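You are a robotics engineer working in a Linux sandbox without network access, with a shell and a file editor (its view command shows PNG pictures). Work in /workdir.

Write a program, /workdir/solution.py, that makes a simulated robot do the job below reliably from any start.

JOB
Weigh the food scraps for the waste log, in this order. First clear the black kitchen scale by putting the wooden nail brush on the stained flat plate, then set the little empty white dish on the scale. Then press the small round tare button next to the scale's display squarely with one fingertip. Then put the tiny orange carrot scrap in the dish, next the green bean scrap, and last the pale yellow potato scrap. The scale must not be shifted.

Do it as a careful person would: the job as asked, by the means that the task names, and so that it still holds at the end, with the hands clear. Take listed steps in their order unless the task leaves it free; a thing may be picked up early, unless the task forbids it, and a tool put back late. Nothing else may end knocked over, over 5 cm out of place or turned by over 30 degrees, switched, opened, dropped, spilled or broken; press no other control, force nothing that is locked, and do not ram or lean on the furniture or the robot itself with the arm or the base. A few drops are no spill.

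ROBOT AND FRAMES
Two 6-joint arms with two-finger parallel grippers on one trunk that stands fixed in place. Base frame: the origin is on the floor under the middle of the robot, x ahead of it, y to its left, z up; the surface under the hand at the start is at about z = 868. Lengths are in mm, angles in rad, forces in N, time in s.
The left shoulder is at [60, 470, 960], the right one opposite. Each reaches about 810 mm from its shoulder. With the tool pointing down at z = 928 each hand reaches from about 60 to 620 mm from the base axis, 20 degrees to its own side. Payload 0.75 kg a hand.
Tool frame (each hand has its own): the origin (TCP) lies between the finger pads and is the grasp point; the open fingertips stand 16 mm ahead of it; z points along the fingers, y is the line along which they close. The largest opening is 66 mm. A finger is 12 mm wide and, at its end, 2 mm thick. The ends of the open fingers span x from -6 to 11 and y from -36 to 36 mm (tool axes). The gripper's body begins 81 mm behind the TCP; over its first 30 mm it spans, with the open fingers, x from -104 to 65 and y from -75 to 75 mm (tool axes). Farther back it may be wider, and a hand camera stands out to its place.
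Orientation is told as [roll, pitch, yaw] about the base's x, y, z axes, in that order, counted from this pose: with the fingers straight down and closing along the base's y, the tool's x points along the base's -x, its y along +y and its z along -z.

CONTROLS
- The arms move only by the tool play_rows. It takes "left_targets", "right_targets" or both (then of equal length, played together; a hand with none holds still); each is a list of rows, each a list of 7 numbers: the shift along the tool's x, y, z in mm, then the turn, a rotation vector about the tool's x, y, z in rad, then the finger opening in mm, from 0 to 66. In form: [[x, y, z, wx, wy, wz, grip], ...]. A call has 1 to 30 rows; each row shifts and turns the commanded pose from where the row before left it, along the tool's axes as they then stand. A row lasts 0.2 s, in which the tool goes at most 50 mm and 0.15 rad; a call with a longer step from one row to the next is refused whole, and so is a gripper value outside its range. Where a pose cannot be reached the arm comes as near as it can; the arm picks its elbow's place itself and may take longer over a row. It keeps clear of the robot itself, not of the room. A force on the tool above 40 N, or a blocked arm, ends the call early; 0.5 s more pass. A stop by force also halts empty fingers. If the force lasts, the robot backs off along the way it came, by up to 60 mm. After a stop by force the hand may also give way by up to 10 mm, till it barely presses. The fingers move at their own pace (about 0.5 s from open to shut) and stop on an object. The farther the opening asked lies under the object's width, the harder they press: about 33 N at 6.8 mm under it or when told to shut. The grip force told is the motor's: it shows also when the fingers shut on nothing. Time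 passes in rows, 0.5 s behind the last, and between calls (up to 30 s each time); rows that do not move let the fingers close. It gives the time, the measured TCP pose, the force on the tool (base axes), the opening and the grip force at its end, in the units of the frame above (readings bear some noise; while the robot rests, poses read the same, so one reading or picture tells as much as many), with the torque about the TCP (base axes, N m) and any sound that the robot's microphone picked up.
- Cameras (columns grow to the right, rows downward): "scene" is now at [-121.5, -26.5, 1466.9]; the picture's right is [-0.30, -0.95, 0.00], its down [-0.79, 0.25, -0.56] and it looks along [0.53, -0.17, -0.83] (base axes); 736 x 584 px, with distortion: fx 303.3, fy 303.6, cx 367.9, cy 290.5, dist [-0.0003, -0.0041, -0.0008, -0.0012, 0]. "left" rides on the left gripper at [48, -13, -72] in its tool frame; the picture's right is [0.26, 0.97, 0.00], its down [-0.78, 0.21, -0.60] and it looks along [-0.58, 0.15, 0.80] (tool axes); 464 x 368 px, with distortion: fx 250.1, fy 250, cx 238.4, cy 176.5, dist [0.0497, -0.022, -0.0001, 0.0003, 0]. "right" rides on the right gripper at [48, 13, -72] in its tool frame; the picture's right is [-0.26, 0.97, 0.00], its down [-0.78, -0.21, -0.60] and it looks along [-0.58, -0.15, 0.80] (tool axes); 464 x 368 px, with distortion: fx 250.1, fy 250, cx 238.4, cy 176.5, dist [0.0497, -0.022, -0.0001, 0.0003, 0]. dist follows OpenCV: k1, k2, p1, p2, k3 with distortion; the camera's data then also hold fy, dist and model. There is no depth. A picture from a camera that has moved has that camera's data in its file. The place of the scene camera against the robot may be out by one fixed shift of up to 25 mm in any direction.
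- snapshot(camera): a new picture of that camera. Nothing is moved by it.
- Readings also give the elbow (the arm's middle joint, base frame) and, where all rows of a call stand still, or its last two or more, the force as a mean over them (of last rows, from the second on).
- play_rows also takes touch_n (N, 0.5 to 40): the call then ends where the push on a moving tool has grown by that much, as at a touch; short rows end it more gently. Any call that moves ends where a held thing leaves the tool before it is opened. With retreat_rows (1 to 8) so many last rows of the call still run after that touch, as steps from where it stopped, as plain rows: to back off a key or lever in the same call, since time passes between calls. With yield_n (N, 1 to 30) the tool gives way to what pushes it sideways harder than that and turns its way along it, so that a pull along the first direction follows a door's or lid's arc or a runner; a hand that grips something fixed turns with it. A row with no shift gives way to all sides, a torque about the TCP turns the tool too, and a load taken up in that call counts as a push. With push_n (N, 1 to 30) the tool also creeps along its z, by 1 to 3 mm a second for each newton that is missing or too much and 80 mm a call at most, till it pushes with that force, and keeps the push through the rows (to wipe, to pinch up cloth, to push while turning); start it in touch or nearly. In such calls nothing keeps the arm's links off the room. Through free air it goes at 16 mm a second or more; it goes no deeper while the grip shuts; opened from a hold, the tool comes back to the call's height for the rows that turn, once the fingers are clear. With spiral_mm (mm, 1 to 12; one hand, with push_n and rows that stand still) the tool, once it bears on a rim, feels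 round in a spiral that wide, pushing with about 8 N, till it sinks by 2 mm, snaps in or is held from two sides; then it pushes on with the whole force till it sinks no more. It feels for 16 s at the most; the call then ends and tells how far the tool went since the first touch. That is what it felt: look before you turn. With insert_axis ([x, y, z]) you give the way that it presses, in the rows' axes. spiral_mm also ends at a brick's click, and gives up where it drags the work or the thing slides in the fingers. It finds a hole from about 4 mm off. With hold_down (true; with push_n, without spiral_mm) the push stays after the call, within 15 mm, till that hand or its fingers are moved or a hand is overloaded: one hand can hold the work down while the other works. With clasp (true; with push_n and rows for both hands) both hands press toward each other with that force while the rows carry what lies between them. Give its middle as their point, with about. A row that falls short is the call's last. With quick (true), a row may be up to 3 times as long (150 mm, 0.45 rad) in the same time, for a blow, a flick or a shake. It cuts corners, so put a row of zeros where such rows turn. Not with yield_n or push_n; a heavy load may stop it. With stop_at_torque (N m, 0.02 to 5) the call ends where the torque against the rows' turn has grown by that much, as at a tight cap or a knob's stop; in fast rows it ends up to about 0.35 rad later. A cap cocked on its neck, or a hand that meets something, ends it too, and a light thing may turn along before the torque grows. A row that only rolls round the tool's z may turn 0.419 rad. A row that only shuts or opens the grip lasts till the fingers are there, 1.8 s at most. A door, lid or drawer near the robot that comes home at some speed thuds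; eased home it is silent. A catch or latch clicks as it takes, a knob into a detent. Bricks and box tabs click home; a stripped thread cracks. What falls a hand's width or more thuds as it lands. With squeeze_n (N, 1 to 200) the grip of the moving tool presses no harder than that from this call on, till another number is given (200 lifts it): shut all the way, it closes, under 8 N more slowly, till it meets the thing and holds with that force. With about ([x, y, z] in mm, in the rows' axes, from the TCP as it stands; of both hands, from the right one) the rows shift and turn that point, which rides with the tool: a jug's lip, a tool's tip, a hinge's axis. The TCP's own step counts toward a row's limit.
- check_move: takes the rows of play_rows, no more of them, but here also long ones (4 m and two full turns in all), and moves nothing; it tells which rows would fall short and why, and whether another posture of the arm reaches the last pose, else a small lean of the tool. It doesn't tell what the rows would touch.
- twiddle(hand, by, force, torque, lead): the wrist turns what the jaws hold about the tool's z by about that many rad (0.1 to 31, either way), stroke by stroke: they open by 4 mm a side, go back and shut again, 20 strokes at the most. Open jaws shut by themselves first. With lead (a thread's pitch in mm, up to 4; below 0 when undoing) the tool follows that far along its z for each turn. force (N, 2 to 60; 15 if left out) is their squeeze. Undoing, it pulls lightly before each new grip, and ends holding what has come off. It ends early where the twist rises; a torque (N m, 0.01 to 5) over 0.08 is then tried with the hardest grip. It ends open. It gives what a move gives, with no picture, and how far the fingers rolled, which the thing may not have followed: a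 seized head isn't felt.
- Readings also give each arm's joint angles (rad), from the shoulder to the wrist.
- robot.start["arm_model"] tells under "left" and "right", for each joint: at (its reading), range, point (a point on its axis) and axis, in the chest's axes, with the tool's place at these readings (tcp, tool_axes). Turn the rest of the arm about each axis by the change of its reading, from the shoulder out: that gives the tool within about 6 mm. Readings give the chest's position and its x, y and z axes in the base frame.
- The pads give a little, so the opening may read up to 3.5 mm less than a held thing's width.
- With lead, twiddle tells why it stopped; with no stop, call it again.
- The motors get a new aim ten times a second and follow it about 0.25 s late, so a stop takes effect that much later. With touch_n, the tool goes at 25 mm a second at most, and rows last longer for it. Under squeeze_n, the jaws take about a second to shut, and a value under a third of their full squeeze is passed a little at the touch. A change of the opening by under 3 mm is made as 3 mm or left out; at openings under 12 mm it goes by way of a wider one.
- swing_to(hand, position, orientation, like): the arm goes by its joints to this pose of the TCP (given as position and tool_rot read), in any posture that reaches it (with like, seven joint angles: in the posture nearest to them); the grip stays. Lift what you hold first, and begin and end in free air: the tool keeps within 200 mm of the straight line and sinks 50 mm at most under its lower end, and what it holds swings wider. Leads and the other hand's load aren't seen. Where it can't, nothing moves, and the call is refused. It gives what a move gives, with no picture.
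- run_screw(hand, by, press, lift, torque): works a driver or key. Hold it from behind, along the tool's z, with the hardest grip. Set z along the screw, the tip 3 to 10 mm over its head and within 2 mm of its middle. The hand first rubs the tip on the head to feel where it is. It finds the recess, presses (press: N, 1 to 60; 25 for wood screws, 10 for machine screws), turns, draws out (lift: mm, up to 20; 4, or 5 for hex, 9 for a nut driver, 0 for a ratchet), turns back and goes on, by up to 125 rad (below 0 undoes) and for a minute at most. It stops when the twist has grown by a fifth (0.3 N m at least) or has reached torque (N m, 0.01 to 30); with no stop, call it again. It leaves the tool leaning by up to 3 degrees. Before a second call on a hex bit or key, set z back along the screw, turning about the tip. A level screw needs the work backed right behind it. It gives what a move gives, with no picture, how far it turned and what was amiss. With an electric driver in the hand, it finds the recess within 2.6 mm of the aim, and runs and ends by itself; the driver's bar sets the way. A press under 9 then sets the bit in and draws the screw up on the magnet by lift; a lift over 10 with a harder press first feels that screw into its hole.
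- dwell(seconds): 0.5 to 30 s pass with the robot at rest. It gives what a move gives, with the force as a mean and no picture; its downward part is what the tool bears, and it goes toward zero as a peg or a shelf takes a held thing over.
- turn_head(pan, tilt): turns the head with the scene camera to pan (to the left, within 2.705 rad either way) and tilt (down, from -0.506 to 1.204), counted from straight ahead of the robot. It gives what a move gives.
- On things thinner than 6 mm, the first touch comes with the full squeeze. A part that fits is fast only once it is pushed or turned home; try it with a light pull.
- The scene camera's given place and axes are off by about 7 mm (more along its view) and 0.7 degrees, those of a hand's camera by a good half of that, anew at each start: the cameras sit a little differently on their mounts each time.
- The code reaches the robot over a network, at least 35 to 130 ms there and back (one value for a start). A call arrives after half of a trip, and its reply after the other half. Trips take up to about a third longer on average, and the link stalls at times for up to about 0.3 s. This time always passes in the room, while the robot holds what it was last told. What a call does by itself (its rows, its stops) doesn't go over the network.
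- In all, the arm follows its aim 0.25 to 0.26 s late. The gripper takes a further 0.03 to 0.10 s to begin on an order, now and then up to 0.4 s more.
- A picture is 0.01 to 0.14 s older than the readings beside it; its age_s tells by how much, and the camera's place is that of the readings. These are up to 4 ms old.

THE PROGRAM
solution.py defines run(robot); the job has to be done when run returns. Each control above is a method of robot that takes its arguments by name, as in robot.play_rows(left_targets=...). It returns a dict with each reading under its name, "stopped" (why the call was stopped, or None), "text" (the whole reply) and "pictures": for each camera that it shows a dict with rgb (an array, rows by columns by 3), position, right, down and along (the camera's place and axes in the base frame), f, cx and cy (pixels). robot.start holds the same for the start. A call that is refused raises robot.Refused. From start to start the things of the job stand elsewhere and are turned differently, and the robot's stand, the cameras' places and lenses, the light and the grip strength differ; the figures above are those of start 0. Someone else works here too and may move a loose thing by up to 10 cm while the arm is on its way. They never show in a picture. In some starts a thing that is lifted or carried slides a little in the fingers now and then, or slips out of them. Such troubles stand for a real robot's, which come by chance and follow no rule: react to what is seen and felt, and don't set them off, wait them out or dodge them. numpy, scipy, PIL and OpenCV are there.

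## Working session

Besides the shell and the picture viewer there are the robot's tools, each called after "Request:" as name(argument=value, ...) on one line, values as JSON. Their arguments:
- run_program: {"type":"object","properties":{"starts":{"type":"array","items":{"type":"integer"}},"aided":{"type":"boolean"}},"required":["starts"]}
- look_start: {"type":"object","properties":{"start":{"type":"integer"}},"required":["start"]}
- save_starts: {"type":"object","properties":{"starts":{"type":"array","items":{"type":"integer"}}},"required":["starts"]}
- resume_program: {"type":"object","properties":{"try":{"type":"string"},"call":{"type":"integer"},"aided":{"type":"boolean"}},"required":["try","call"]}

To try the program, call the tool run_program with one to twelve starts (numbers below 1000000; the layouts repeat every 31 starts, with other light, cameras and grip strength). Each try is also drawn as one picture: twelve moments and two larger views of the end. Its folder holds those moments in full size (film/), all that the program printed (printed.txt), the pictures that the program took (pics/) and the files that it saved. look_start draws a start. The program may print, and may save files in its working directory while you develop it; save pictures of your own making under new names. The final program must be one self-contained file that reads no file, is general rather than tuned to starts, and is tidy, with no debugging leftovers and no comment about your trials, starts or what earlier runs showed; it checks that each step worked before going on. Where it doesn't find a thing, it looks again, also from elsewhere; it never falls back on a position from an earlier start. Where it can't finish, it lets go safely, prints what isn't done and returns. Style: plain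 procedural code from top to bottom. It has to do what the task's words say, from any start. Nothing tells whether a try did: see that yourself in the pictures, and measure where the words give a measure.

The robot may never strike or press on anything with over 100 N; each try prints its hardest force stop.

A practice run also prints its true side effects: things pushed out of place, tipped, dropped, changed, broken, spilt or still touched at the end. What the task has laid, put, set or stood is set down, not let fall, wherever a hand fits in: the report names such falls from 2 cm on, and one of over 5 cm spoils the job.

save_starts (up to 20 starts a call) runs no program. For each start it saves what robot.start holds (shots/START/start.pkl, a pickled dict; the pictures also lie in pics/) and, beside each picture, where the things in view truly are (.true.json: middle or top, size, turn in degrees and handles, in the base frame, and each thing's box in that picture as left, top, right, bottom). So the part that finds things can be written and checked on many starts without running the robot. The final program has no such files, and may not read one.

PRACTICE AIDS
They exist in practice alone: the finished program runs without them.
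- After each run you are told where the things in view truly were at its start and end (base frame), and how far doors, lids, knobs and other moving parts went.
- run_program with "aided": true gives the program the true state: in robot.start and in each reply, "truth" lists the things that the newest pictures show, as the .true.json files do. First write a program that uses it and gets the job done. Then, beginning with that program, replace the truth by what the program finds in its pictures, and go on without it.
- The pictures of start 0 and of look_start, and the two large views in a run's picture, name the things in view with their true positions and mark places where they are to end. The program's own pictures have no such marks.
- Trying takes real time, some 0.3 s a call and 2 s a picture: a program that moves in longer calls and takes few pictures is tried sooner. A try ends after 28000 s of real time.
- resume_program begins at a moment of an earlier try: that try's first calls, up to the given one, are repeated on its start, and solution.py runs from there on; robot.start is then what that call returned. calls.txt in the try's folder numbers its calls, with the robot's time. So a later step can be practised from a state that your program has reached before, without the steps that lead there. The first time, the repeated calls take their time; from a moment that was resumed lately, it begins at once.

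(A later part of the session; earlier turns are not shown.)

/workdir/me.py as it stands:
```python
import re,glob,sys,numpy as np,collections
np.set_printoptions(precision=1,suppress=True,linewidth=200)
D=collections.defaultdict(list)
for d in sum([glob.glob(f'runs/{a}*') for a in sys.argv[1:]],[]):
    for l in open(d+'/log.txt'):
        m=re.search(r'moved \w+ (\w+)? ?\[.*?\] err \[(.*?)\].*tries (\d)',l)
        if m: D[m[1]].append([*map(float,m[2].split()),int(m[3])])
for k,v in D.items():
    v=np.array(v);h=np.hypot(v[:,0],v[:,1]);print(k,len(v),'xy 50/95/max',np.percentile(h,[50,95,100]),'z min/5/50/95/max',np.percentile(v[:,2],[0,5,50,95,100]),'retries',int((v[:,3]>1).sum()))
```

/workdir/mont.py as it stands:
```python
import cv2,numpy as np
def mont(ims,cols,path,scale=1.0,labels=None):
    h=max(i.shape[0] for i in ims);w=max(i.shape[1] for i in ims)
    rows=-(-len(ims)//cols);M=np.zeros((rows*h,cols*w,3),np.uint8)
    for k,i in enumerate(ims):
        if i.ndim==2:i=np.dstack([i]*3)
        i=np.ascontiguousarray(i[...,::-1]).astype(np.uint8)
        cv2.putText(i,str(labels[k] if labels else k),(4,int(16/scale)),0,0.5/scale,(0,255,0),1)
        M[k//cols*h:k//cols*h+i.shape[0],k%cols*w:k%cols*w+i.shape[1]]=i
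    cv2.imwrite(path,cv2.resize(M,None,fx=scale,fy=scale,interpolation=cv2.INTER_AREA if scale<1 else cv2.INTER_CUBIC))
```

```bash
cd /workdir && cat src/b_vision.py; cat src/z_debug.py; cat brief.py; cat ed.py
```

```text
# ---------------------------------------------------------------- pictures

def camera_pose(picture):
    axes = np.c_[picture["right"], picture["down"], picture["along"]]
    return np.array(picture["position"], float), Rotation.from_matrix(axes).as_matrix()


def make_view(picture, position, axes, pivot=None):
    """A picture with its camera's pose; a correction of its lean turns it about the pivot."""
    rgb = picture["rgb"].astype(np.float32)
    free = np.zeros(rgb.shape[:2], np.float32)
    free[3:-3, 3:-3] = 1
    return SimpleNamespace(
        rgb=rgb, gray=cv2.GaussianBlur(rgb.mean(axis=2), (0, 0), 0.7), free=free,
        position=position, axes=axes, pivot=position if pivot is None else pivot,
        focal=np.array([picture["f"], picture.get("fy", picture["f"])], float),
        centre=np.array([picture["cx"], picture["cy"]], float),
        dist=np.array(picture.get("dist", np.zeros(5)), float))


def corrected(view, lean, shift):
    """The same view with its camera turned about the pivot and shifted."""
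    rotation = turn(lean)
    return SimpleNamespace(**{**vars(view), "axes": rotation @ view.axes, "pivot": view.pivot + shift,
                              "position": view.pivot + rotation @ (view.position - view.pivot) + shift})


def project(view, points):
    local = (np.asarray(points, float) - view.position) @ view.axes
    flat = local[..., :2] / np.maximum(local[..., 2:], 1e-3)
    x, y = np.clip(flat[..., 0], -1.3, 1.3), np.clip(flat[..., 1], -1.1, 1.1)
    k1, k2, p1, p2, k3 = view.dist
    r2 = x * x + y * y
    bent = flat * (1 + r2 * (k1 + r2 * (k2 + r2 * k3)))[..., None] + np.stack(
        [2 * p1 * x * y + p2 * (r2 + 2 * x * x), p1 * (r2 + 2 * y * y) + 2 * p2 * x * y], axis=-1)
    return np.clip(view.centre + view.focal * bent, -5000, 5000)


def sight_lines(view, pixels):
    flat = (np.asarray(pixels, float) - view.centre) / view.focal
    flat = cv2.undistortPoints(flat.reshape(-1, 1, 2), np.eye(3), view.dist).reshape(flat.shape)
    return at_height(flat, 1.0) @ view.axes.T


def on_plane(view, pixels, z):
    """Where the pixels' lines of sight meet a level plane."""
    lines = sight_lines(view, pixels)
    return view.position[:2] + lines[..., :2] * (z - view.position[2]) / np.minimum(lines[..., 2:], -0.05)


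def sample(image, pixels, border=cv2.BORDER_REPLICATE):
    pixels = np.asarray(pixels, np.float32)
    grid = pixels.reshape(-1, 1, 2) if pixels.ndim < 3 else pixels
    values = cv2.remap(image, grid, None, cv2.INTER_LINEAR, borderMode=border)
    return values.reshape(pixels.shape[:-1] + image.shape[2:])


def in_sight(view, pixels):
    return sample(view.free, pixels, cv2.BORDER_CONSTANT) > 0.99


def plane_grid(middle, span, step, yaw=0.0):
    xs, ys = (np.arange(-int(half / step), int(half / step) + 1) * step for half in span)
    return np.asarray(middle)[:2] + spin(np.stack(np.meshgrid(xs, ys, indexing="ij"), axis=-1), yaw)


def find_edges(view, points, tangents, reach, sign):
    """Seeks the strongest step in brightness across each point of a line in space.

    Returns the steps' pixels, the line's normals in the picture, and which steps are distinct.
    """
    pixels = project(view, points)
    along = project(view, points + 0.1 * tangents) - pixels
    along /= np.linalg.norm(along, axis=1, keepdims=True) + 1e-9
    normals = np.c_[-along[:, 1], along[:, 0]]
    offsets = np.arange(-reach - 1, reach + 1.1, 0.5)
    profile = sample(view.gray, pixels[:, None] + offsets[:, None] * normals[:, None])
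    steps = sign * (profile[:, 4:] - profile[:, :-4])
    best = np.clip(steps.argmax(axis=1), 1, steps.shape[1] - 2)
    before, peak, after = (steps[np.arange(len(best)), best + k] for k in (-1, 0, 1))
    fine = np.clip((before - after) / np.minimum(before - 2 * peak + after, -1e-6), -1, 1)
    found = pixels + normals * (offsets[best + 2] + 0.25 * fine)[:, None]
    distinct = (peak > 3) & (peak >= np.maximum(before, after))
    return found, normals, distinct & in_sight(view, pixels) & in_sight(view, found)


# ---------------------------------------------------------------- the fingers in a hand's picture

def finger_edges(opening):
    """Points and tangents of the straight edges that outline the two fingertips, in tool axes."""
    points, tangents = [], []
    corners = np.array([[14.7, 15.3, -15], [8.3, 2.25, 16], [8.3, 0, 16], [-1.4, 0, 16], [-17.7, 4.5, -30]])
    for side in (-1, 1):
        finger = (corners + [0, opening / 2, 0]) * [1, side, 1]
        for first, count in ((0, 14), (2, 8), (3, 14)):
            edge = finger[first + 1] - finger[first]
            points.append(finger[first] + np.linspace(0.12, 0.88, count)[:, None] * edge)
            tangents.append(np.tile(side * edge / np.linalg.norm(edge), (count, 1)))
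    return np.vstack(points), np.vstack(tangents)


def fit_mount(view, opening):
    """Corrects a hand camera's pose in tool axes till the fingers fit; also tells how well they do."""
    points, tangents = finger_edges(opening)
    pixels = project(view, points)
    normals = find_edges(view, points, tangents, 2, 1)[1]
    shifts = plane_grid([0, 0], [40, 40], 1).reshape(-1, 1, 2)
    contrast = (sample(view.gray, pixels + shifts + 4 * normals)
                - sample(view.gray, pixels + shifts - 4 * normals))
    shift = shifts[np.clip(contrast, -40, 40).sum(axis=1).argmax(), 0]
    depth = (TIP - view.position) @ view.axes[:, 2]
    guess = np.r_[0, 0, 0, -view.axes[:, :2] @ (shift * depth / view.focal)]
    for reach in (10, 7, 5, 3, 2):
        found, normals, ok = find_edges(corrected(view, guess[:3], guess[3:]), points, tangents, reach, 1)

        def misses(v):
            return ((project(corrected(view, v[:3], v[3:]), points) - found) * normals).sum(axis=1)

        guess = least_squares(lambda v: np.r_[misses(v)[ok], v[:3] / 0.02, v[3:] / 15], guess, loss="cauchy",
                              f_scale=max(0.6, reach / 4), x_scale=[0.01] * 3 + [1] * 3, max_nfev=20).x
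    fitting = ok & (np.abs(misses(guess)) < 0.6)
    return corrected(view, guess[:3], guess[3:]), fitting.reshape(2, -1).mean(axis=1).min()


def hide_fingers(view, mount, opening):
    """Marks the part of a hand's picture that the fingers cover."""
    blade = [[8.3, 0, 16], [-1.4, 0, 16], [8.3, 2.3, 16], [-26, 7, -55], [20, 26, -42], [20, 5, -55], [-5, 35, -55]]
    knuckle = [[19, 3, -27], [27, 4, -36], [19, 21, -27], [27, 25, -36], [27, 28, -50], [20, 5, -55]]
    camera = SimpleNamespace(**{**vars(view), "position": mount[0], "axes": mount[1]})
    covered = np.zeros(view.free.shape, np.uint8)
    for side in (-1, 1):
        for part in (blade, knuckle):
            pixels = project(camera, (np.array(part) + [0, opening / 2, 0]) * [1, side, 1])
            cv2.fillConvexPoly(covered, cv2.convexHull(np.round(pixels).astype(np.int32)), 1)
    view.free[cv2.dilate(covered, np.ones((7, 7), np.uint8)) > 0] = 0


# ---------------------------------------------------------------- outlines: scale, dish and plate

def outline_candidates(view, shape, foot, middle, span, yaws, count):
    """The likeliest places and yaws of an outline, from the edge directions in a view from above."""
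    step = 2.0
    size = int(np.linalg.norm(shape.points, axis=1).max() / step) + 5
    grid = plane_grid(middle, np.broadcast_to(span, 2) + size * step, step)
    pixels = project(view, at_height(grid, foot + shape.height))
    top = cv2.GaussianBlur(sample(view.gray, pixels), (0, 0), 0.7)
    gx, gy = np.gradient(top)
    weight = cv2.erode(in_sight(view, pixels).astype(np.float32), np.ones((3, 3))) / (gx * gx + gy * gy + 6)
    field = np.dstack([(gx * gx - gy * gy) * weight, 2 * gx * gy * weight]).astype(np.float32)
    scores = []
    for yaw in yaws:
        cells = np.round(spin(shape.points, yaw) / step).astype(int) + size
        kernel = np.zeros((2 * size + 1, 2 * size + 1, 2), np.float32)
        kernel[cells[:, 0], cells[:, 1]] = heading(2 * (bearing(shape.normals.T) + yaw)).T
        scores.append(cv2.matchTemplate(field, cv2.GaussianBlur(kernel, (0, 0), 1.2), cv2.TM_CCORR))
    best, which = np.max(scores, axis=0), np.argmax(scores, axis=0)
    candidates = []
    for _ in range(count):
        i, j = np.unravel_index(best.argmax(), best.shape)
        candidates.append((grid[i + size, j + size], yaws[which[i, j]]))
        best[max(i - 4, 0):i + 5, max(j - 4, 0):j + 5] = -np.inf
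    return candidates


def fit_outline(view, shape, foot, place, yaw, lean_doubt, height_doubt, reaches):
    """Fits an outline's place and yaw together with the camera's lean and height."""
    count = len(shape.points)
    guess = np.zeros(6)

    def posed(v):
        return (corrected(view, [v[3], v[4], 0], v[5] * UP),
                at_height(place + v[:2] + spin(shape.points, yaw + v[2]), foot + shape.height))

    def misses(v):
        return ((project(*posed(v)) - found) * normals).sum(axis=1)

    for reach in reaches:
        tangents = at_height(spin(shape.normals, yaw + guess[2] + np.pi / 2), 0)
        found, normals, ok = find_edges(*posed(guess), tangents, reach, shape.outside)
        soft = max(0.5, reach / 4)

        def cost(v):
            off = misses(v)[ok] / soft
            return np.r_[np.sign(off) * np.sqrt(np.log1p(off * off)), v / doubts]

        doubts = np.array([30, 30, 0.2, lean_doubt, lean_doubt, height_doubt])
        guess = least_squares(cost, guess, x_scale=doubts, max_nfev=15).x
    seen = in_sight(view, project(*posed(guess))).sum()
    fitting = (ok & (np.abs(misses(guess)) < 0.8)).sum()
    return SimpleNamespace(place=place + guess[:2], yaw=yaw + guess[2], foot=foot,
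                           lean=np.array([guess[3], guess[4], 0]), rise=guess[5], view=posed(guess)[0],
                           share=fitting / count, quality=fitting / max(seen, 1))


def find_outline(view, shape, foot, middle, span, yaws=(0.0,), lean_doubt=0.003, height_doubt=2.0, share=0.3):
    """The best fit of an outline within span of the middle, or None."""
    reaches = (8, 6, 4, 3, 2) if lean_doubt > 0.005 else (3, 2, 2)
    fits = [fit_outline(view, shape, foot, place, yaw, lean_doubt, height_doubt, reaches)
            for place, yaw in outline_candidates(view, shape, foot, middle, span, yaws, 4)]
    best = max(fits, key=lambda fit: fit.share * fit.quality)
    return best if best.share > share and best.quality > 0.55 else None


# ---------------------------------------------------------------- colours: brush, timer and scraps

def true_colours(view):
    """The picture without its colour cast, taking the counter and the crockery as grey."""
    rgb = cv2.GaussianBlur(view.rgb, (0, 0), 0.6)
    high, low = rgb.max(axis=2), rgb.min(axis=2)
    grey = (high > 70) & (high < 250) & (high - low < 0.27 * high) & (view.free > 0)
    if grey.sum() < 300:
        return rgb
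    cast = np.median(rgb[grey] / rgb[grey].mean(axis=1, keepdims=True), axis=0)
    balanced = rgb / cast.astype(np.float32)
    glare = np.clip((low - 200) / 40, 0, 1)[..., None] * np.clip((high - 240) / 12, 0, 1)[..., None]
    return balanced + glare * (balanced.mean(axis=2, keepdims=True) - balanced)


def coloured_patches(view, hues, least_saturation):
    """Connected patches of a range of hues (in degrees), each as a mask with its window."""
    hue, saturation, value = cv2.split(cv2.cvtColor(true_colours(view), cv2.COLOR_RGB2HSV))
    mask = (((hue - hues[0]) % 360 < hues[1] - hues[0]) & (saturation > least_saturation)
            & (saturation * value > 16))
    count, labels, stats, _ = cv2.connectedComponentsWithStats(mask.astype(np.uint8))
    return [labels == k for k in range(1, count) if stats[k, cv2.CC_STAT_AREA] >= 60]


def patch_border(patch):
    contours = cv2.findContours(patch.astype(np.uint8), cv2.RETR_EXTERNAL, cv2.CHAIN_APPROX_NONE)[0]
    return max(contours, key=len)[:, 0].astype(float)


def find_timer(view):
    """The place of the red timer that stands among the scraps, or None."""
    for patch in coloured_patches(view, (-20, 12), 0.5):
        border = on_plane(view, patch_border(patch), COUNTER_Z + TIMER_HEIGHT - 8)
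        place, radius = cv2.minEnclosingCircle(border.astype(np.float32))
        if 24 < radius < 45 and (np.abs(place - WORK_MIDDLE) < WORK_SPAN).all():
            return np.array(place)
    return None


def brush_silhouette(view, place, yaw, foot):
    """The corners of the brush's wooden back as the view would show it."""
    top = foot + BRUSH_HEIGHT
    block = [at_height(place + spin(BRUSH.points * scale, yaw), z)
             for scale, z in (([0.95, 0.86], top), (1, top - 4), (1, top - BRUSH_WOOD))]
    corners = project(view, np.vstack(block))
    return corners[cv2.convexHull(corners.astype(np.float32), returnPoints=False)[:, 0]]


def find_brush(view, foot_at, middle, span):
    """Fits the brush's wooden back to the wood-coloured patches; foot_at gives what it would lie on."""
    clear = SimpleNamespace(free=cv2.erode(view.free, np.ones((3, 3))))
    fits = []
    for patch in coloured_patches(view, (16, 50), 0.27):
        border = patch_border(patch)
        foot = foot_at(on_plane(view, border.mean(axis=0), SCALE_TOP + BRUSH_HEIGHT))
        level = foot + BRUSH_HEIGHT - BRUSH_WOOD / 2
        _, sides, angle = cv2.minAreaRect(on_plane(view, border, level).astype(np.float32))
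        place = on_plane(view, border.mean(axis=0), level)
        border = border[in_sight(clear, border)]
        if (np.abs(place - middle) > span).any() or not 55 < max(sides) < 400 or len(border) < 30:
            continue
        pixel = np.linalg.norm(at_height(place, level) - view.position) / view.focal[0]

        def misses(v):
            hull = brush_silhouette(view, v[:2], v[2], foot + v[3])
            edges = np.roll(hull, -1, axis=0) - hull
            normals = np.c_[edges[:, 1], -edges[:, 0]] / (np.linalg.norm(edges, axis=1, keepdims=True) + 1e-9)
            return np.r_[(border @ normals.T - (hull * normals).sum(axis=1)).max(axis=1) * pixel, [v[3]] * 4]

        yaw = np.radians(angle) + (np.pi / 2 if sides[1] > sides[0] else 0)
        best = least_squares(misses, [*place, yaw, 0], loss="soft_l1", x_scale=[1, 1, 0.03, 1], max_nfev=40).x
        hull = np.round(brush_silhouette(view, best[:2], best[2], foot + best[3])).astype(np.int32)
        body = cv2.fillConvexPoly(np.zeros(patch.shape, np.uint8), hull, 1) > 0
        overlap = (body & patch).sum() / ((body & (view.free > 0)) | patch).sum()
        if overlap > 0.62 and (body & patch).sum() > 0.45 * cv2.contourArea(hull):
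            fits.append(SimpleNamespace(place=best[:2], yaw=best[2], foot=foot + best[3], overlap=overlap))
    return max(fits, key=lambda fit: fit.overlap, default=None)


def find_scraps(view, foot_at, middle, span):
    """All small ovals in the scraps' hues within span of the middle, the most vivid first."""
    rgb = true_colours(view)
    tint = (np.maximum(rgb[..., 0], rgb[..., 1]) - rgb[..., 2]) / (rgb.max(axis=2) + 25)
    vivid = rgb * np.maximum(tint, 0.01)[..., None] ** 2
    hues = cv2.cvtColor(cv2.GaussianBlur(vivid, (0, 0), 1.0), cv2.COLOR_RGB2HSV)[..., 0]
    nearest = np.argmin([np.abs(hues - np.mean(band)) for band in SCRAP_HUES.values()], axis=0)
    _, labels, stats, centres = cv2.connectedComponentsWithStats((tint > 0.13).astype(np.uint8))
    scraps = []
    for label in np.nonzero(stats[1:, cv2.CC_STAT_AREA] >= 4)[0] + 1:
        foot = foot_at(on_plane(view, centres[label], SCALE_TOP))
        place = on_plane(view, centres[label], foot + SCRAP_MIDDLE)
        pixel = np.linalg.norm(at_height(place, foot) - view.position) / view.focal[0]
        if (np.abs(place - middle) > span).any() or stats[label, 2:4].max() * pixel > 70:
            continue
        for index, (kind, (low, high)) in enumerate(SCRAP_HUES.items()):
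            part = (labels == label) & (nearest == index)
            if part.sum() < max(4, 0.15 * stats[label, cv2.CC_STAT_AREA]):
                continue
            strength = np.percentile(tint[part], 85)
            pixels = np.argwhere(part & (tint > 0.55 * strength))[:, ::-1]
            if strength < 0.18 or len(pixels) < 4:
                continue
            spots = on_plane(view, pixels, foot + SCRAP_MIDDLE)
            lines = sight_lines(view, pixels)
            facing = lines / np.linalg.norm(lines, axis=1, keepdims=True) * pixel * view.focal[0]
            width, length = 4 * np.sqrt(np.abs(np.linalg.eigvalsh(np.cov(facing.T))[1:]))
            axes = np.linalg.eigh(np.cov(spots.T))[1]
            hue = cv2.cvtColor(vivid[part].mean(axis=0)[None, None], cv2.COLOR_RGB2HSV)[0, 0, 0]
            if low < hue < high and 7 < length < 27 and 3.5 < width < 17 and rgb[part].max(axis=1).mean() > 40:
                scraps.append(SimpleNamespace(kind=kind, place=spots.mean(axis=0), yaw=bearing(axes[:, 1]),
                                              foot=foot, strength=strength))
                scraps[-1].hue, scraps[-1].size = hue, (length, width)  #DBG
    return sorted(scraps, key=lambda scrap: -scrap.strength)


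# ---------------------------------------------------------------- the tare button and the display

def find_button(view, middle, yaw):
    """The place of the button near the middle, by the white T on its cap, or None."""
    step = 0.4
    x, y = np.moveaxis(plane_grid([0, 0], [7, 7], step), -1, 0)
    letter = ((np.abs(x - 3.9) < 1.1) & (np.abs(y) < 4.1)) | ((np.abs(x - 0.3) < 4.7) & (np.abs(y) < 1.2))
    letter = cv2.GaussianBlur(letter.astype(np.float32), (0, 0), 0.6 / step)
    grid = plane_grid(middle, [27, 22], step, yaw)
    top = sample(view.gray, project(view, at_height(grid, BUTTON_TOP)))
    scores = cv2.matchTemplate(top, letter, cv2.TM_CCOEFF_NORMED)
    i, j = np.unravel_index(scores.argmax(), scores.shape)
    log('button score', scores.max())  #DBG
    return grid[i + len(letter) // 2, j + len(letter) // 2] if scores.max() > 0.7 else None


def text_width(view, middle, yaw):
    """How wide the display's text is, or None if it cannot be read in this view."""
    display = find_outline(view, DISPLAY, SCALE_TOP, middle, 18, (yaw,), height_doubt=8.0, share=0.6)
    if display is None:
        return None
    step = 0.5
    pixels = project(display.view, at_height(plane_grid(display.place, [8, 27.5], step, display.yaw), SCALE_TOP))
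    face = sample(view.gray, pixels)
    ink = np.percentile(face, 85) - face.min(axis=0)
    if not in_sight(view, pixels).all() or ink.max() < 20:
        return None
    return step * np.ptp(np.nonzero(ink > 0.5 * ink.max())[0])




import pickle as _pickle, sys as _sys
np.set_printoptions(precision=1, suppress=True, linewidth=250)
TRUE = {'offset': np.zeros(3), 'now': {}, 'n': 0, 't': 0}
KEPT = []
def _fmt(a):
    if isinstance(a, (float, np.floating)): return '%.2f' % a
    if isinstance(a, tuple): return '(' + ' '.join(_fmt(x) for x in a) + ')'
    if isinstance(a, dict): return '%s tilt %s z %s' % (a.get('centre'), a.get('tilt'), a.get('foot_top_z'))
    return str(a)
def log(*a, level=0, extra=''):
    extra = ' '.join(l for l in extra.split('\n') if not l.startswith(('t:', 'left_', 'right_', 'chest', 'head pan', 'right joints', 'left joints', 'truth', 'stopped in', 'stops so')))
    with open('log.txt', 'a') as f: f.write('%d #%d %.0fs ' % (level, TRUE['n'], TRUE['t']) + ' '.join(_fmt(x) for x in a) + ' ' + extra + '\n')
def keep(view, cam):
    fn = _sys._getframe(2).f_code.co_name
    if fn == 'look_from': fn = _sys._getframe(3).f_code.co_name
    d = {k: v for k, v in vars(view).items() if k != 'gray'}
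    d.update(rgb=view.rgb.astype(np.uint8), free=view.free.astype(np.uint8), cam=cam, fn=fn, n=TRUE['n'], truth=dict(TRUE['now']), offset=TRUE['offset'].copy())
    KEPT.append(d); log('pic', len(KEPT) - 1, cam, fn, level=1)
REC = []
def record(arm, poses, reply):
    q = joints_of_pose(arm, *arm.pose, arm.joints)
    REC.append(dict(hand=arm.hand, n=TRUE['n'], rows=len(poses), q=q, cmd=joints_of_pose(arm, *arm.aim, q), read=arm.joints, pose=arm.pose, aim=arm.aim,
                    force=reply[arm.hand + '_contact_force'], stopped=reply['stopped'], fn=[_sys._getframe(k).f_code.co_name for k in (2, 3, 4)], width=arm.width, opening=arm.opening))
def anchor(job):
    if 'kitchen scale' in TRUE['now']: TRUE['offset'][:2] = np.array(TRUE['now']['kitchen scale']['centre'][:2]) - job.scale.place
def err(name, place):
    t = TRUE['now'].get(name)
    return place if t is None else 'e' + str(place + TRUE['offset'][:2] - t['centre'][:2])
class _Proxy:
    def __init__(s, robot): s._r = robot; s.start = robot.start; s.Refused = robot.Refused; s._see(robot.start)
    def _see(s, r):
        for t in r.get('truth', []): TRUE['now'][t['name']] = t
        TRUE['t'] = r.get('t', TRUE['t'])
    def __getattr__(s, name):
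        def call(**kw):
            r = getattr(s._r, name)(**kw); TRUE['n'] += 1; s._see(r); return r
        return call
_run = run
def run(robot):
    try: _run(_Proxy(robot))
    except Exception:
        import traceback; log('CRASH', traceback.format_exc()); print(traceback.format_exc()[-200:])
    finally: _pickle.dump(KEPT, open('kept.pkl', 'wb')); _pickle.dump(REC, open('rec.pkl', 'wb'))
import sys,glob,re
for d in sorted(sum([glob.glob(f'runs/{a}*') for a in sys.argv[1:]],[])):
    L=[l[2:].rstrip() for l in open(d+'/log.txt') if l[0]=='0']
    o=[]
    for l in L:
        l=re.sub(r' +',' ',l);n,t,r=l.split(' ',2)
        if r.startswith('play'):
            if 'heard' in r and 'stopped' not in r: o.append(n+' '+r[r.index('heard'):][:40])
            elif 'left the tool' in r: o.append(n+' SLIP z'+re.findall(r'\[(.*?)\]',r)[0].split()[2])
            else: o.append(n+' !!'+r[:200])
        elif ' None' in r or 'False' in r or 'CRASH' in r: o.append(n+' '+r[:40])
        elif r.startswith('brush plan'): o.append('BP'+r[10:].split(']')[0]+']')
        elif r.startswith('brush grip'): o.append('bg '+r.split()[2])
        elif r.startswith('dish plan'): o.append('DP '+r.split()[2])
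        elif r.startswith(('dish carried','dish set')): o.append(r.split()[1]+' t'+(re.findall(r'tilt (\d+)',r) or ['?'])[0])
        elif r.startswith('scrap plan'): m=re.search(r'plan (\w+) \[(.*?)\].*room (\S+)',r);o.append('SP %s sl%s room %s'%(m[1][0],'/'.join(m[2].split()[2:]),m[3]))
        elif r.startswith('off'): o.append('off '+' '.join(re.findall(r'\[.*?\]',r)[:2]))
        elif r.startswith('pinch'): o.append(r)
        elif r.startswith('text'): o.append(r)
        elif r.startswith('z fix'): o.append('zf '+r.split()[2])
        elif r.startswith('no touch') and 'left' not in r: o.append(n+' notouch')
    print(d[5:],' | '.join(o));print()
def sub(f,*pairs):
    s=open(f).read()
    for a,b in pairs:
        assert s.count(a)==1,(f,a,s.count(a))
        s=s.replace(a,b)
    open(f,'w').write(s)
def cut(f,a,b,new):
    s=open(f).read();i=s.index(a);j=s.index(b,i) if b else len(s)
    open(f,'w').write(s[:i]+new+s[j:])
A,B,C,D,E=['src/'+n for n in ('a_head.py','b_vision.py','c_arms.py','d_job.py','e_rest.py')]
```

```bash
cd /workdir && python3 brief.py 014; python3 me.py 014
```

```text
014_start12 BP left [-89.7 40. ] | bg 35.20 | DP left | #55 SLIP z939.9 | carried t0 | set t0 | DP left | carried t2 | set t3 | #108 heard: click | #119 text None | text 28.50 | SP r sl0./28. room 12.01 | zf -2.69 | off [-0.6 -1.6] [-0.8 -1.4] | pinch 12.00 | #148 dish under None | SP r sl0./20. room 21.62 | zf 0.41 | off [-0.8 -0.9] [-0.9 -1. ] | pinch 9.20 | #197 dish under None | SP r sl20./28. room 11.03 | zf 2.79 | off [-0.8 -4.1] [-1.4 -4. ] | pinch 9.70 | #248 SLIP z908. | SP r sl20./28. room 11.01 | zf 1.09 | off [-1.3 0.3] [-1.5 0.4] | pinch 3.00

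014_start14 BP left [-86.1 20. ] | bg 35.10 | DP left | carried t5 | set t0 | #89 heard: click | text 28.50 | SP r sl0./20. room 18.47 | zf -2.38 | off [0. 1.3] [-0.2 1.2] | pinch 9.80 | #125 SLIP z949.8 | SP r sl0./10. room 20.00 | #139 scrap seen 0 None | SP r sl0./10. room 20.00 | zf -1.30 | off [ 2.2 -0.9] [ 2.5 -1.1] | pinch 9.50 | #169 dish under None | SP r sl20./20. room 5.44 | zf -0.52 | off [-2.7 0.3] [-3.3 0.8] | pinch 9.10 | #221 SLIP z903.8 | SP r sl-20./20. room 0.82 | zf -0.75 | off [1.5 0.6] [1.3 0.2] | pinch 10.40 | #259 dish under None | SP r sl-20./20. room 0.81 | zf 0.18 | off [ 1.2 -0.5] [ 1.3 -0.9] | pinch 9.90 | #312 dish under None | SP r sl-20./20. room -6.01 | zf 0.08 | off [ 1.6 -0.7] [ 1.6 -0.9] | pinch 9.50 | #387 dish under None | SP r sl-20./20. room -8.68 | zf -0.08 | off [ 2.4 -0.8] [ 2.3 -1.2] | pinch 9.70 | #460 dish under None | SP r sl-20./20. room -7.22 | zf -0.00 | off [ 4.1 -1.8] [ 3.7 -1.9] | zf -0.01 | off [2.1 0.4] [1.8 0.4] | pinch 9.80 | #556 dish under None | SP r sl-20./20. room -11.36 | zf -0.01 | SP r sl-20./20. room -11.18 | zf 0.12 | off [ 2. -1.3] [ 1.9 -1.7] | pinch 9.80 | #685 dish under None | #687 SLIP z954.4

014_start25 BP left [-90. 40.] | bg 35.20 | DP left | carried t3 | set t4 | #91 heard: click | text 28.50 | SP r sl0./10. room 13.37 | zf -2.27 | off [-1.9 1.2] [-2. 0.6] | pinch 10.60 | SP r sl0./10. room 20.00 | zf -0.32 | off [1.3 0.7] [1.3 0.8] | pinch 1.30 | SP r sl0./10. room 20.00 | zf 0.22 | off [ 0.1 -0.4] [-0.1 -0.6] | pinch 8.90 | SP r sl0./0. room 38.00 | zf -0.52 | off [-1.7 1.3] [-1.8 1. ] | pinch 15.00

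014_start26 BP left [-89.9 20. ] | bg 35.00 | DP left | carried t3 | set t4 | #95 heard: click | text 28.50 | SP l sl0./0. room 11.86 | zf -3.90 | off [-1.6 1.3] [-1.5 1.2] | pinch 12.70 | SP l sl42./0. room 7.63 | zf -4.39 | SP l sl42./0. room 7.54 | zf 0.21 | off [-1.6 -2.3] [-1.6 -2.6] | pinch 0.00 | SP l sl35./0. room 7.50 | zf 2.12 | off [-0.8 -0.1] [-0.1 -0.2] | pinch 7.90 | #237 dish under None | SP l sl28./0. room 12.76 | zf 2.69 | off [0.8 0.4] [0.5 0.1] | pinch 9.60

014_start29 BP right [89.9 40. ] | bg 35.50 | DP left | carried t4 | set t5 | #100 heard: click | text 28.50 | SP r sl0./10. room 18.20 | zf -1.82 | off [-0.3 1.6] [-0.5 0.9] | pinch 10.10 | SP r sl0./10. room 4.57 | zf -0.60 | off [-2.4 2. ] [-2.5 1.5] | pinch 0.00 | SP r sl0./10. room 23.84 | zf 0.39 | off [2.4 3.1] [2.1 3. ] | pinch 8.40 | SP r sl0./0. room 80.16 | zf 0.30 | off [1.9 1.1] [1.6 1.3] | pinch 11.00

014_start3 BP left [-90.6 40. ] | bg 35.00 | DP left | carried t3 | set t6 | #93 heard: click | text 28.50 | SP r sl0./20. room 26.90 | zf -4.81 | off [-2. 1.8] [-2.2 1.2] | pinch 9.40 | #129 dish under None | SP r sl0./10. room 15.41 | zf 1.20 | off [-0.8 1.9] [-0.8 1.1] | pinch 9.20 | #181 dish under None | SP r sl0./20. room 12.47 | zf -1.38 | off [ 0.4 -1.2] [-0.4 -1.3] | pinch 9.40

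park 90 xy 50/95/max [2.1 4.1 4.8] z min/5/50/95/max [-5.7 -4.4 -2.2  0.4  1.7] retries 0
travel 214 xy 50/95/max [1.6 4.5 4.9] z min/5/50/95/max [-5.2 -2.   0.5  2.9  4.4] retries 3
take_brush 12 xy 50/95/max [0.9 2.2 2.7] z min/5/50/95/max [-2.1 -2.1 -0.2  2.2  2.6] retries 0
rise 103 xy 50/95/max [1.  2.7 4. ] z min/5/50/95/max [-5.  -3.3 -0.4  2.7  5.3] retries 0
carry 39 xy 50/95/max [1.8 3.6 4.9] z min/5/50/95/max [-5.6 -4.3 -0.3  1.7  4. ] retries 1
set_down 17 xy 50/95/max [0.9 2.1 2.2] z min/5/50/95/max [-5.5 -4.9 -1.5  1.8  2. ] retries 0
let_go 13 xy 50/95/max [1.3 2.7 3. ] z min/5/50/95/max [-6.2 -5.  -1.3  1.5  1.9] retries 0
take_dish 14 xy 50/95/max [1.8 3.2 3.9] z min/5/50/95/max [-3.9 -3.9 -0.1  1.9  2. ] retries 0
press_button 18 xy 50/95/max [1.3 2.3 2.4] z min/5/50/95/max [-2.1 -1.9 -0.2  1.4  1.5] retries 0
straddle_scrap 63 xy 50/95/max [1.3 3.2 4.3] z min/5/50/95/max [-4.9 -2.9 -0.1  1.3  1.9] retries 0
put_scrap 16 xy 50/95/max [1.4 3.2 3.6] z min/5/50/95/max [-2.3 -2.1 -0.2  2.6  3.1] retries 0
```

```bash
cd /workdir && grep -v '^2' runs/014_start14/log.txt | sed -n '/text 28/,$p' | cut -c1-230 | head -150
```

```text
0 #98 146s text 28.50 
1 #99 148s moved left rise [ 236.4   63.1 1018. ] err [-0.2 -0.3 -0.1] [ 0.2  0.3 -0. ] tries 1 
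1 #100 153s moved left park [ 268.   527.1 1124.2] err [ 0.   2.  -2.2] [-1.1 -0.2  0.1] tries 1 
1 #101 153s pic 26 scene search 
0 #101 153s dish e[2.  2.2] 886.00 off pan 4.08 
1 #102 153s pic 27 scene search 
0 #102 153s scraps carrot [('carrot', 'e[5.2 1.4]', 0.54), ('bean', 'e[4.7 1.7]', 0.27)] 
0 #102 153s scrap plan right [   7.5 -175.3    0.    20. ] reach 134.18 17.10 room 18.47 6.64 
1 #104 161s moved right travel [225.1 -75.7 978. ] err [1.2 1.7 2. ] [ 0.4 -0.3 -0.1] tries 1 
1 #105 162s moved right travel [225.1 -75.7 959. ] err [-0.7  0.9  1.5] [ 0.4 -0.2 -0. ] tries 1 
1 #106 162s pic 28 right straddle_scrap 
0 #106 162s scrap seen 20 (e[ 2.6 -4.2] (16.40 11.00) 25.21 0.68) 
1 #107 165s moved right straddle_scrap [222.5 -81.4 917. ] err [-0.1  0.5  0.8] [ 0.1 -0.2  0.2] tries 1 
1 #108 165s pic 29 right straddle_scrap 
0 #108 165s scrap seen 0 (e[ 3.  -4.6] (15.95 11.05) 24.90 0.68) 
1 #109 166s moved right straddle_scrap [222.9 -81.8 897. ] err [-0.6  0.5 -0.1] [-0.1  0.3 -0.2] tries 1 
0 #119 174s touch right at 886.4 in 892.00 870.00 steps [ 1.6  1.3  1.3  1.4  1.5  0.5 -0.  -0. ] trail 12.12 push 18.90 6.10 
0 #119 174s z fix -2.38 4.18 
1 #121 175s pic 30 right take_scrap 
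0 #121 175s off [0.  1.3] [-0.2  1.2] (15.21 10.69) 
0 #122 177s pinch 9.80 
1 #123 177s pic 31 right take_scrap 
0 #123 177s carry z 932.00 
1 #124 180s moved right rise [222.3 -83.6 949.9] err [0.1 0.5 0.6] [-0.2 -0.1 -0.1] tries 1 
0 #125 184s play right 17 [341.4  49.  949.8] [0. 0. 0.] [2.6, 4.7, 2.6] 0.10 stopped in row 14 (right hand): the held thing left the tool; the commanded pose is now the measured one 
1 #127 187s moved right rise [346.2  64.6 978. ] err [0.3 0.6 3.4] [ 0.3 -0.3 -0.1] tries 1 
1 #128 190s moved right travel [ 292.2    6.7 1018. ] err [ 0.7 -0.2  4. ] [ 0.6 -0.4  0.2] tries 1 
1 #130 192s pic 32 right seen_in_dish 
0 #130 192s in dish [('carrot', array([-15.3, -24. ]), 25, 0.63)] true [array([-14., -20.])] 
1 #131 198s moved right park [ 265.2 -501.5 1121.9] err [-0.6 -3.5 -4.1] [1.6 0.  0.4] tries 1 
1 #132 198s pic 33 scene search 
0 #132 198s dish e[1.8 2.1] 886.00 off pan 4.22 
1 #133 198s pic 34 scene search 
0 #133 198s scraps bean [('carrot', 'e[6.  1.2]', 0.44), ('bean', 'e[5.2 1.5]', 0.27)] 
0 #133 198s scrap plan right [-21.5 149.7   0.   10. ] reach 93.76 3.60 room 20.00 9.28 
1 #135 204s moved right travel [ 421.8 -174.4  978. ] err [ 0.2 -0.2  2.1] [1.1 0.  0.1] tries 1 
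1 #136 206s moved right travel [ 421.8 -174.4  959. ] err [-0.9  0.2 -1.5] [0.5 0.3 0. ] tries 1 
1 #137 206s pic 35 right straddle_scrap 
0 #137 206s scrap seen 20 (e[-1.  -0.8] (15.94 10.39) 80.55 0.46) 
1 #138 208s moved right straddle_scrap [ 415.7 -176.7  917. ] err [-0.9  1.1 -1.4] [0.5 0.3 0. ] tries 1 
1 #139 208s pic 36 right straddle_scrap 
0 #139 208s scrap seen 0 None 
1 #140 211s moved right rise [ 414.9 -175.6  978. ] err [-2.   1.4  0.4] [ 0.5 -0.2  0.3] tries 1 
1 #141 212s moved right rise [ 412.9 -174.2 1018. ] err [-0.5  0.4  3.7] [ 0.7 -0.4  0.4] tries 1 
1 #142 216s moved right park [ 265.2 -501.5 1121.9] err [-0.5 -2.5 -4.6] [ 1.6  0.  -0. ] tries 1 
1 #143 216s pic 37 scene search 
0 #143 216s dish e[1.7 2.1] 886.00 off pan 4.31 
1 #144 216s pic 38 scene search 
0 #144 216s scraps bean [('carrot', 'e[5.7 1.1]', 0.43), ('bean', 'e[4.1 1.9]', 0.27)] 
0 #144 216s scrap plan right [-24.7 147.7   0.   10. ] reach 163.49 3.60 room 20.00 9.28 
1 #145 221s moved right travel [ 375.7 -238.2  978. ] err [0.1 0.4 1.3] [ 1.   0.2 -0. ] tries 1 
1 #146 222s moved right travel [ 375.7 -238.2  959. ] err [-0.7  1.  -0.4] [ 0.7 -0.1 -0.1] tries 1 
1 #147 222s pic 39 right straddle_scrap 
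0 #147 222s scrap seen 20 (e[-0.7 -1. ] (15.75 10.36) 80.43 0.46) 
1 #148 225s moved right straddle_scrap [ 370.8 -241.   917. ] err [-1.3  1.2 -2.9] [0.2 0.5 0.1] tries 1 
1 #149 225s pic 40 right straddle_scrap 
0 #149 225s scrap seen 0 (e[-0.9 -1.3] (15.43 10.26) 80.54 0.46) 
1 #150 226s moved right straddle_scrap [ 370.7 -241.4  897. ] err [-0.8  2.8  1.2] [0.6 0.1 0.3] tries 1 
0 #162 235s touch right at 885.3 in 892.00 870.00 steps [ 2.5  0.9  1.4  1.1  1.2 -0.  -0.  -0. ] trail 12.24 push 21.30 9.80 
0 #162 235s z fix -1.30 1.81 
1 #164 236s pic 41 right take_scrap 
0 #164 236s off [ 2.2 -0.9] [ 2.5 -1.1] (14.75 10.15) 
0 #165 239s pinch 9.50 
1 #166 239s pic 42 right take_scrap 
0 #166 239s carry z 932.00 
1 #167 242s moved right rise [ 368.2 -239.5  949.2] err [-1.4  2.6  0.3] [0.9 0.2 0.2] tries 1 
1 #168 247s moved right carry [333.9  57.8 949.2] err [1.8 0.1 4. ] [ 0.4 -0.1 -0.4] tries 1 
1 #169 247s pic 43 right put_scrap 
0 #169 247s dish under None 
1 #170 247s pic 44 scene put_scrap 
1 #171 250s moved right put_scrap [332.9  57.7 923.2] err [0.4 1.8 2.5] [ 0.5 -0.4  0.2] tries 1 
0 #187 263s touch right at 908.8 in 920.20 901.20 steps [ 0.8  0.6  3.1  0.4  1.4 -0.  -0.3  0.1] trail 16.20 push 11.10 10.40 
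0 #188 264s release at [-1.5  0.7  0.3] 9.20 spot [ -7.1 -14.3] 
1 #189 264s pic 45 right put_scrap 
1 #191 268s moved right rise [327.   50.4 978. ] err [-0.4  0.9  1.2] [ 0.3  0.1 -0.1] tries 1 
1 #192 271s moved right travel [ 291.9    6.7 1018. ] err [0.  0.2 1.9] [0.6 0.2 0.1] tries 1 
1 #194 273s pic 46 right seen_in_dish 
0 #194 273s in dish [('carrot', array([-16.2, -25.4]), 25, 0.63), ('bean', array([-11.3,  -9.2]), 80, 0.44)] true [array([-14., -21.]), array([-9., -6.])] 
1 #195 279s moved right park [ 265.2 -501.5 1120.6] err [-1.7 -3.4 -5.7] [ 1.6  0.2 -0. ] tries 1 
1 #196 279s pic 47 scene search 
0 #196 279s dish e[2.  2.3] 886.00 off pan 4.04 
1 #197 279s pic 48 scene search 
1 #198 284s moved right travel [ 353.2 -179.2 1068. ] err [ 0.2 -2.   2. ] [ 0.8 -0.2 -0.2] tries 1 
1 #199 284s pic 49 right search 
0 #199 284s scraps potato [('potato', 'e[-0.  -0.5]', 0.42)] 
0 #199 284s scrap plan right [163.5 110.5  20.   20. ] reach 115.89 16.46 room 5.44 6.64 
1 #202 295s moved right travel [ 372.6 -188.1  957.1] err [-1.   0.8  1.1] [ 0.8  0.1 -0.2] tries 1 
1 #203 295s pic 50 right straddle_scrap 
0 #203 295s scrap seen 20 (e[ 0.7 -0.5] (16.27 10.03) 44.01 0.43) 
1 #204 297s moved right straddle_scrap [ 359.6 -184.1  917.7] err [ 0.6 -1.6 -1. ] [ 0.4  0.2 -0.1] tries 1 
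1 #205 297s pic 51 right straddle_scrap 
0 #205 297s scrap seen 0 (e[ 1.4 -2. ] (16.06 9.85) 44.19 0.43) 
1 #206 299s moved right straddle_scrap [ 353.7 -183.5  898.9] err [-1.2  1.3 -1.7] [0.3 0.4 0.1] tries 1 
0 #216 306s touch right at 886.4 in 893.87 871.87 steps [ 1.2  1.3  1.8  0.6  2.1  1.1  0.1 -0. ] trail 10.95 push 14.10 5.30 
0 #216 306s z fix -0.52 0.50 
1 #218 307s pic 52 right take_scrap 
0 #218 307s off [-2.7  0.3] [-3.3  0.8] (15.44 9.29) 
0 #219 310s pinch 9.10 
1 #220 310s pic 53 right take_scrap 
0 #220 310s carry z 940.00 
0 #221 312s play right 12 [ 346.  -196.4  903.8] [0. 0. 0.] [3.9, 2.2, 1.4] 0.00 stopped in row 4 (right hand): the held thing left the tool; the commanded pose is now the measured one 
1 #223 316s moved right rise [ 350.9 -181.4  978. ] err [-0.9 -0.3 -0.7] [-0.1  0.2  0.2] tries 1 
1 #225 324s moved right travel [ 292.2    6.8 1018. ] err [ 1.5 -0.5  0.5] [-0.1 -0.3 -0.2] tries 1 
1 #227 327s pic 54 right seen_in_dish 
0 #227 327s in dish [('carrot', array([-16.7, -25.6]), 25, 0.63), ('bean', array([-11.7,  -9.7]), 79, 0.45)] true [array([-14., -21.]), array([-9., -6.])] 
1 #228 333s moved right park [ 265.2 -501.5 1120.1] err [ 0.  -1.9 -0.7] [0.8 0.  0.1] tries 1 
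1 #229 333s pic 55 scene search 
0 #229 333s dish e[2.1 2.2] 886.00 off pan 3.96 
1 #230 333s pic 56 scene search 
1 #231 337s moved right travel [ 305.9 -200.6 1068. ] err [ 0.2 -1.   2. ] [-0.  -0.2 -0.4] tries 1 
1 #232 337s pic 57 right search 
1 #233 339s moved right travel [ 353.2 -179.2 1068. ] err [ 0.4 -0.9  0.9] [0.1 0.1 0.3] tries 1 
1 #234 339s pic 58 right search 
0 #234 339s scraps potato [('potato', 'e[ 0.1 -1.4]', 0.41)] 
0 #234 339s scrap plan right [ -0.7 163.  -20.   20. ] reach 102.32 16.28 room 0.82 6.64 
1 #236 343s moved right travel [ 374.2 -180.3  954.8] err [0.2 0.6 2. ] [ 0.3 -0.1  0.2] tries 1 
1 #237 343s pic 59 right straddle_scrap 
0 #237 343s scrap seen 20 (e[-0.9 -1.7] (16.69 10.92) 43.93 0.42) 
1 #238 346s moved right straddle_scrap [ 358.8 -180.4  915.3] err [ 0.7 -0.2  0.3] [ 0.1  0.2 -0.7] tries 1 
1 #239 346s pic 60 right straddle_scrap 
0 #239 346s scrap seen 0 (e[-0.6 -2.3] (16.46 10.88) 43.59 0.42) 
1 #240 347s moved right straddle_scrap [ 352.2 -181.   896.5] err [-0.3  0.2  0.3] [-0.1 -0.2 -0.1] tries 1 
0 #252 356s touch right at 884.3 in 891.51 869.51 steps [ 1.   1.2  1.2  1.6  1.2  0.1 -0.  -0. ] trail 12.07 push 17.30 8.70 
0 #252 356s z fix -0.75 -0.02 
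1 #254 357s pic 61 right take_scrap 
0 #254 357s off [1.5 0.6] [1.3 0.2] (16.24 10.71) 
0 #255 360s pinch 10.40 
1 #256 360s pic 62 right take_scrap 
0 #256 360s carry z 940.00 
1 #257 363s moved right rise [ 349.4 -181.8  957.9] err [-0.2  0.8 -0.6] [ 0.1 -0.1  0.2] tries 1 
1 #258 368s moved right carry [331.7  84.1 957.9] err [ 2.1 -0.6 -0.2] [-0.5 -0.2 -0.6] tries 1 
1 #259 368s pic 63 right put_scrap 
0 #259 368s dish under None 
1 #260 368s pic 64 scene put_scrap 
1 #261 373s moved right carry [ 349.4 -181.8  956.2] err [0.3 0.6 0. ] [ 0.1 -0.   0.3] tries 1 
1 #262 377s moved right set_down [ 349.7 -181.2  898.2] err [ 0.1 -0.7  0.7] [ 0.2  0.1 -0.1] tries 1 
0 #275 387s touch right at 883.4 in 893.23 874.23 steps [1.1 1.4 1.9 1.2 1.6 0.5 0.2 0.1] trail 10.53 push 17.10 6.30 
1 #278 392s moved right rise [ 348.3 -183.3  978. ] err [-0.2  0.4 -0.1] [0.  0.1 0.3] tries 1 
1 #279 396s moved right travel [ 292.3    6.8 1018. ] err [ 1.1 -0.7  0.3] [-0.3 -0.2 -0.3] tries 1 
1 #281 397s pic 65 right seen_in_dish 
0 #281 397s in dish [('carrot', array([-16.8, -26.2]), 25, 0.64), ('bean', array([-11.9, -10. ]), 80, 0.44)] true [array([-14., -21.]), array([-9., -6.])] 
1 #282 403s moved right park [ 265.2 -501.5 1119.3] err [-0.1 -1.  -1.1] [ 0.9 -0.   0.2] tries 1 
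1 #283 403s pic 66 scene search 
0 #283 403s dish e[2.1 2.3] 886.00 off pan 3.95 
1 #284 403s pic 67 scene search 
1 #285 407s moved right travel [ 300.2 -198.8 1068. ] err [ 0.6 -1.2  1.3] [-0.  -0.3  0.2] tries 1 
1 #286 407s pic 68 right search 
1 #287 409s moved right travel [ 353.2 -179.2 1068. ] err [-0.3  0.6 -0.1] [0.  0.  0.2] tries 1 
1 #288 409s pic 69 right search 
0 #288 409s scraps potato [('potato', 'e[ 0.2 -1.1]', 0.41)] 
```

```bash
cd /workdir && cat show.py; ls runs/014_start14; ls runs/014_start14/film
```

```text
import sys,pickle,glob,numpy as np
from mont import mont
run=glob.glob(f'runs/*{sys.argv[1]}')[-1];K=pickle.load(open(run+'/kept.pkl','rb'))
sel=eval('list('+sys.argv[2]+')') if len(sys.argv)>2 else range(len(K));sc=float(sys.argv[3]) if len(sys.argv)>3 else .6
ims=[];lab=[]
for i in sel:
    if i>=len(K):continue
    k=K[i];im=k['rgb'].copy()
    if k['cam']=='scene': im=im[70:438,136:600]
    else:
        import cv2
        e=cv2.morphologyEx(k['free'],cv2.MORPH_GRADIENT,np.ones((2,2)));im[e>0]=(0,120,255)
    ims.append(im);lab.append(f"{i} {k['fn']}")
mont(ims,max(1,min(len(ims),int(1900/464/sc))),'v/a.png',sc,lab)
calls.txt
film
film.png
kept.pkl
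log.txt
pics
printed.txt
rec.pkl
solution.py
00_0s.png
01_73s.png
02_153s.png
03_279s.png
04_351s.png
05_471s.png
06_609s.png
07_682s.png
08_770s.png
09_876s.png
10_967s.png
11_979s.png
```

```bash
cd /workdir && python3 show.py 014_start14 "[43,46,48,49,50,52,53,62,63,64,69]" 1.0
```

```text
(no output)
```

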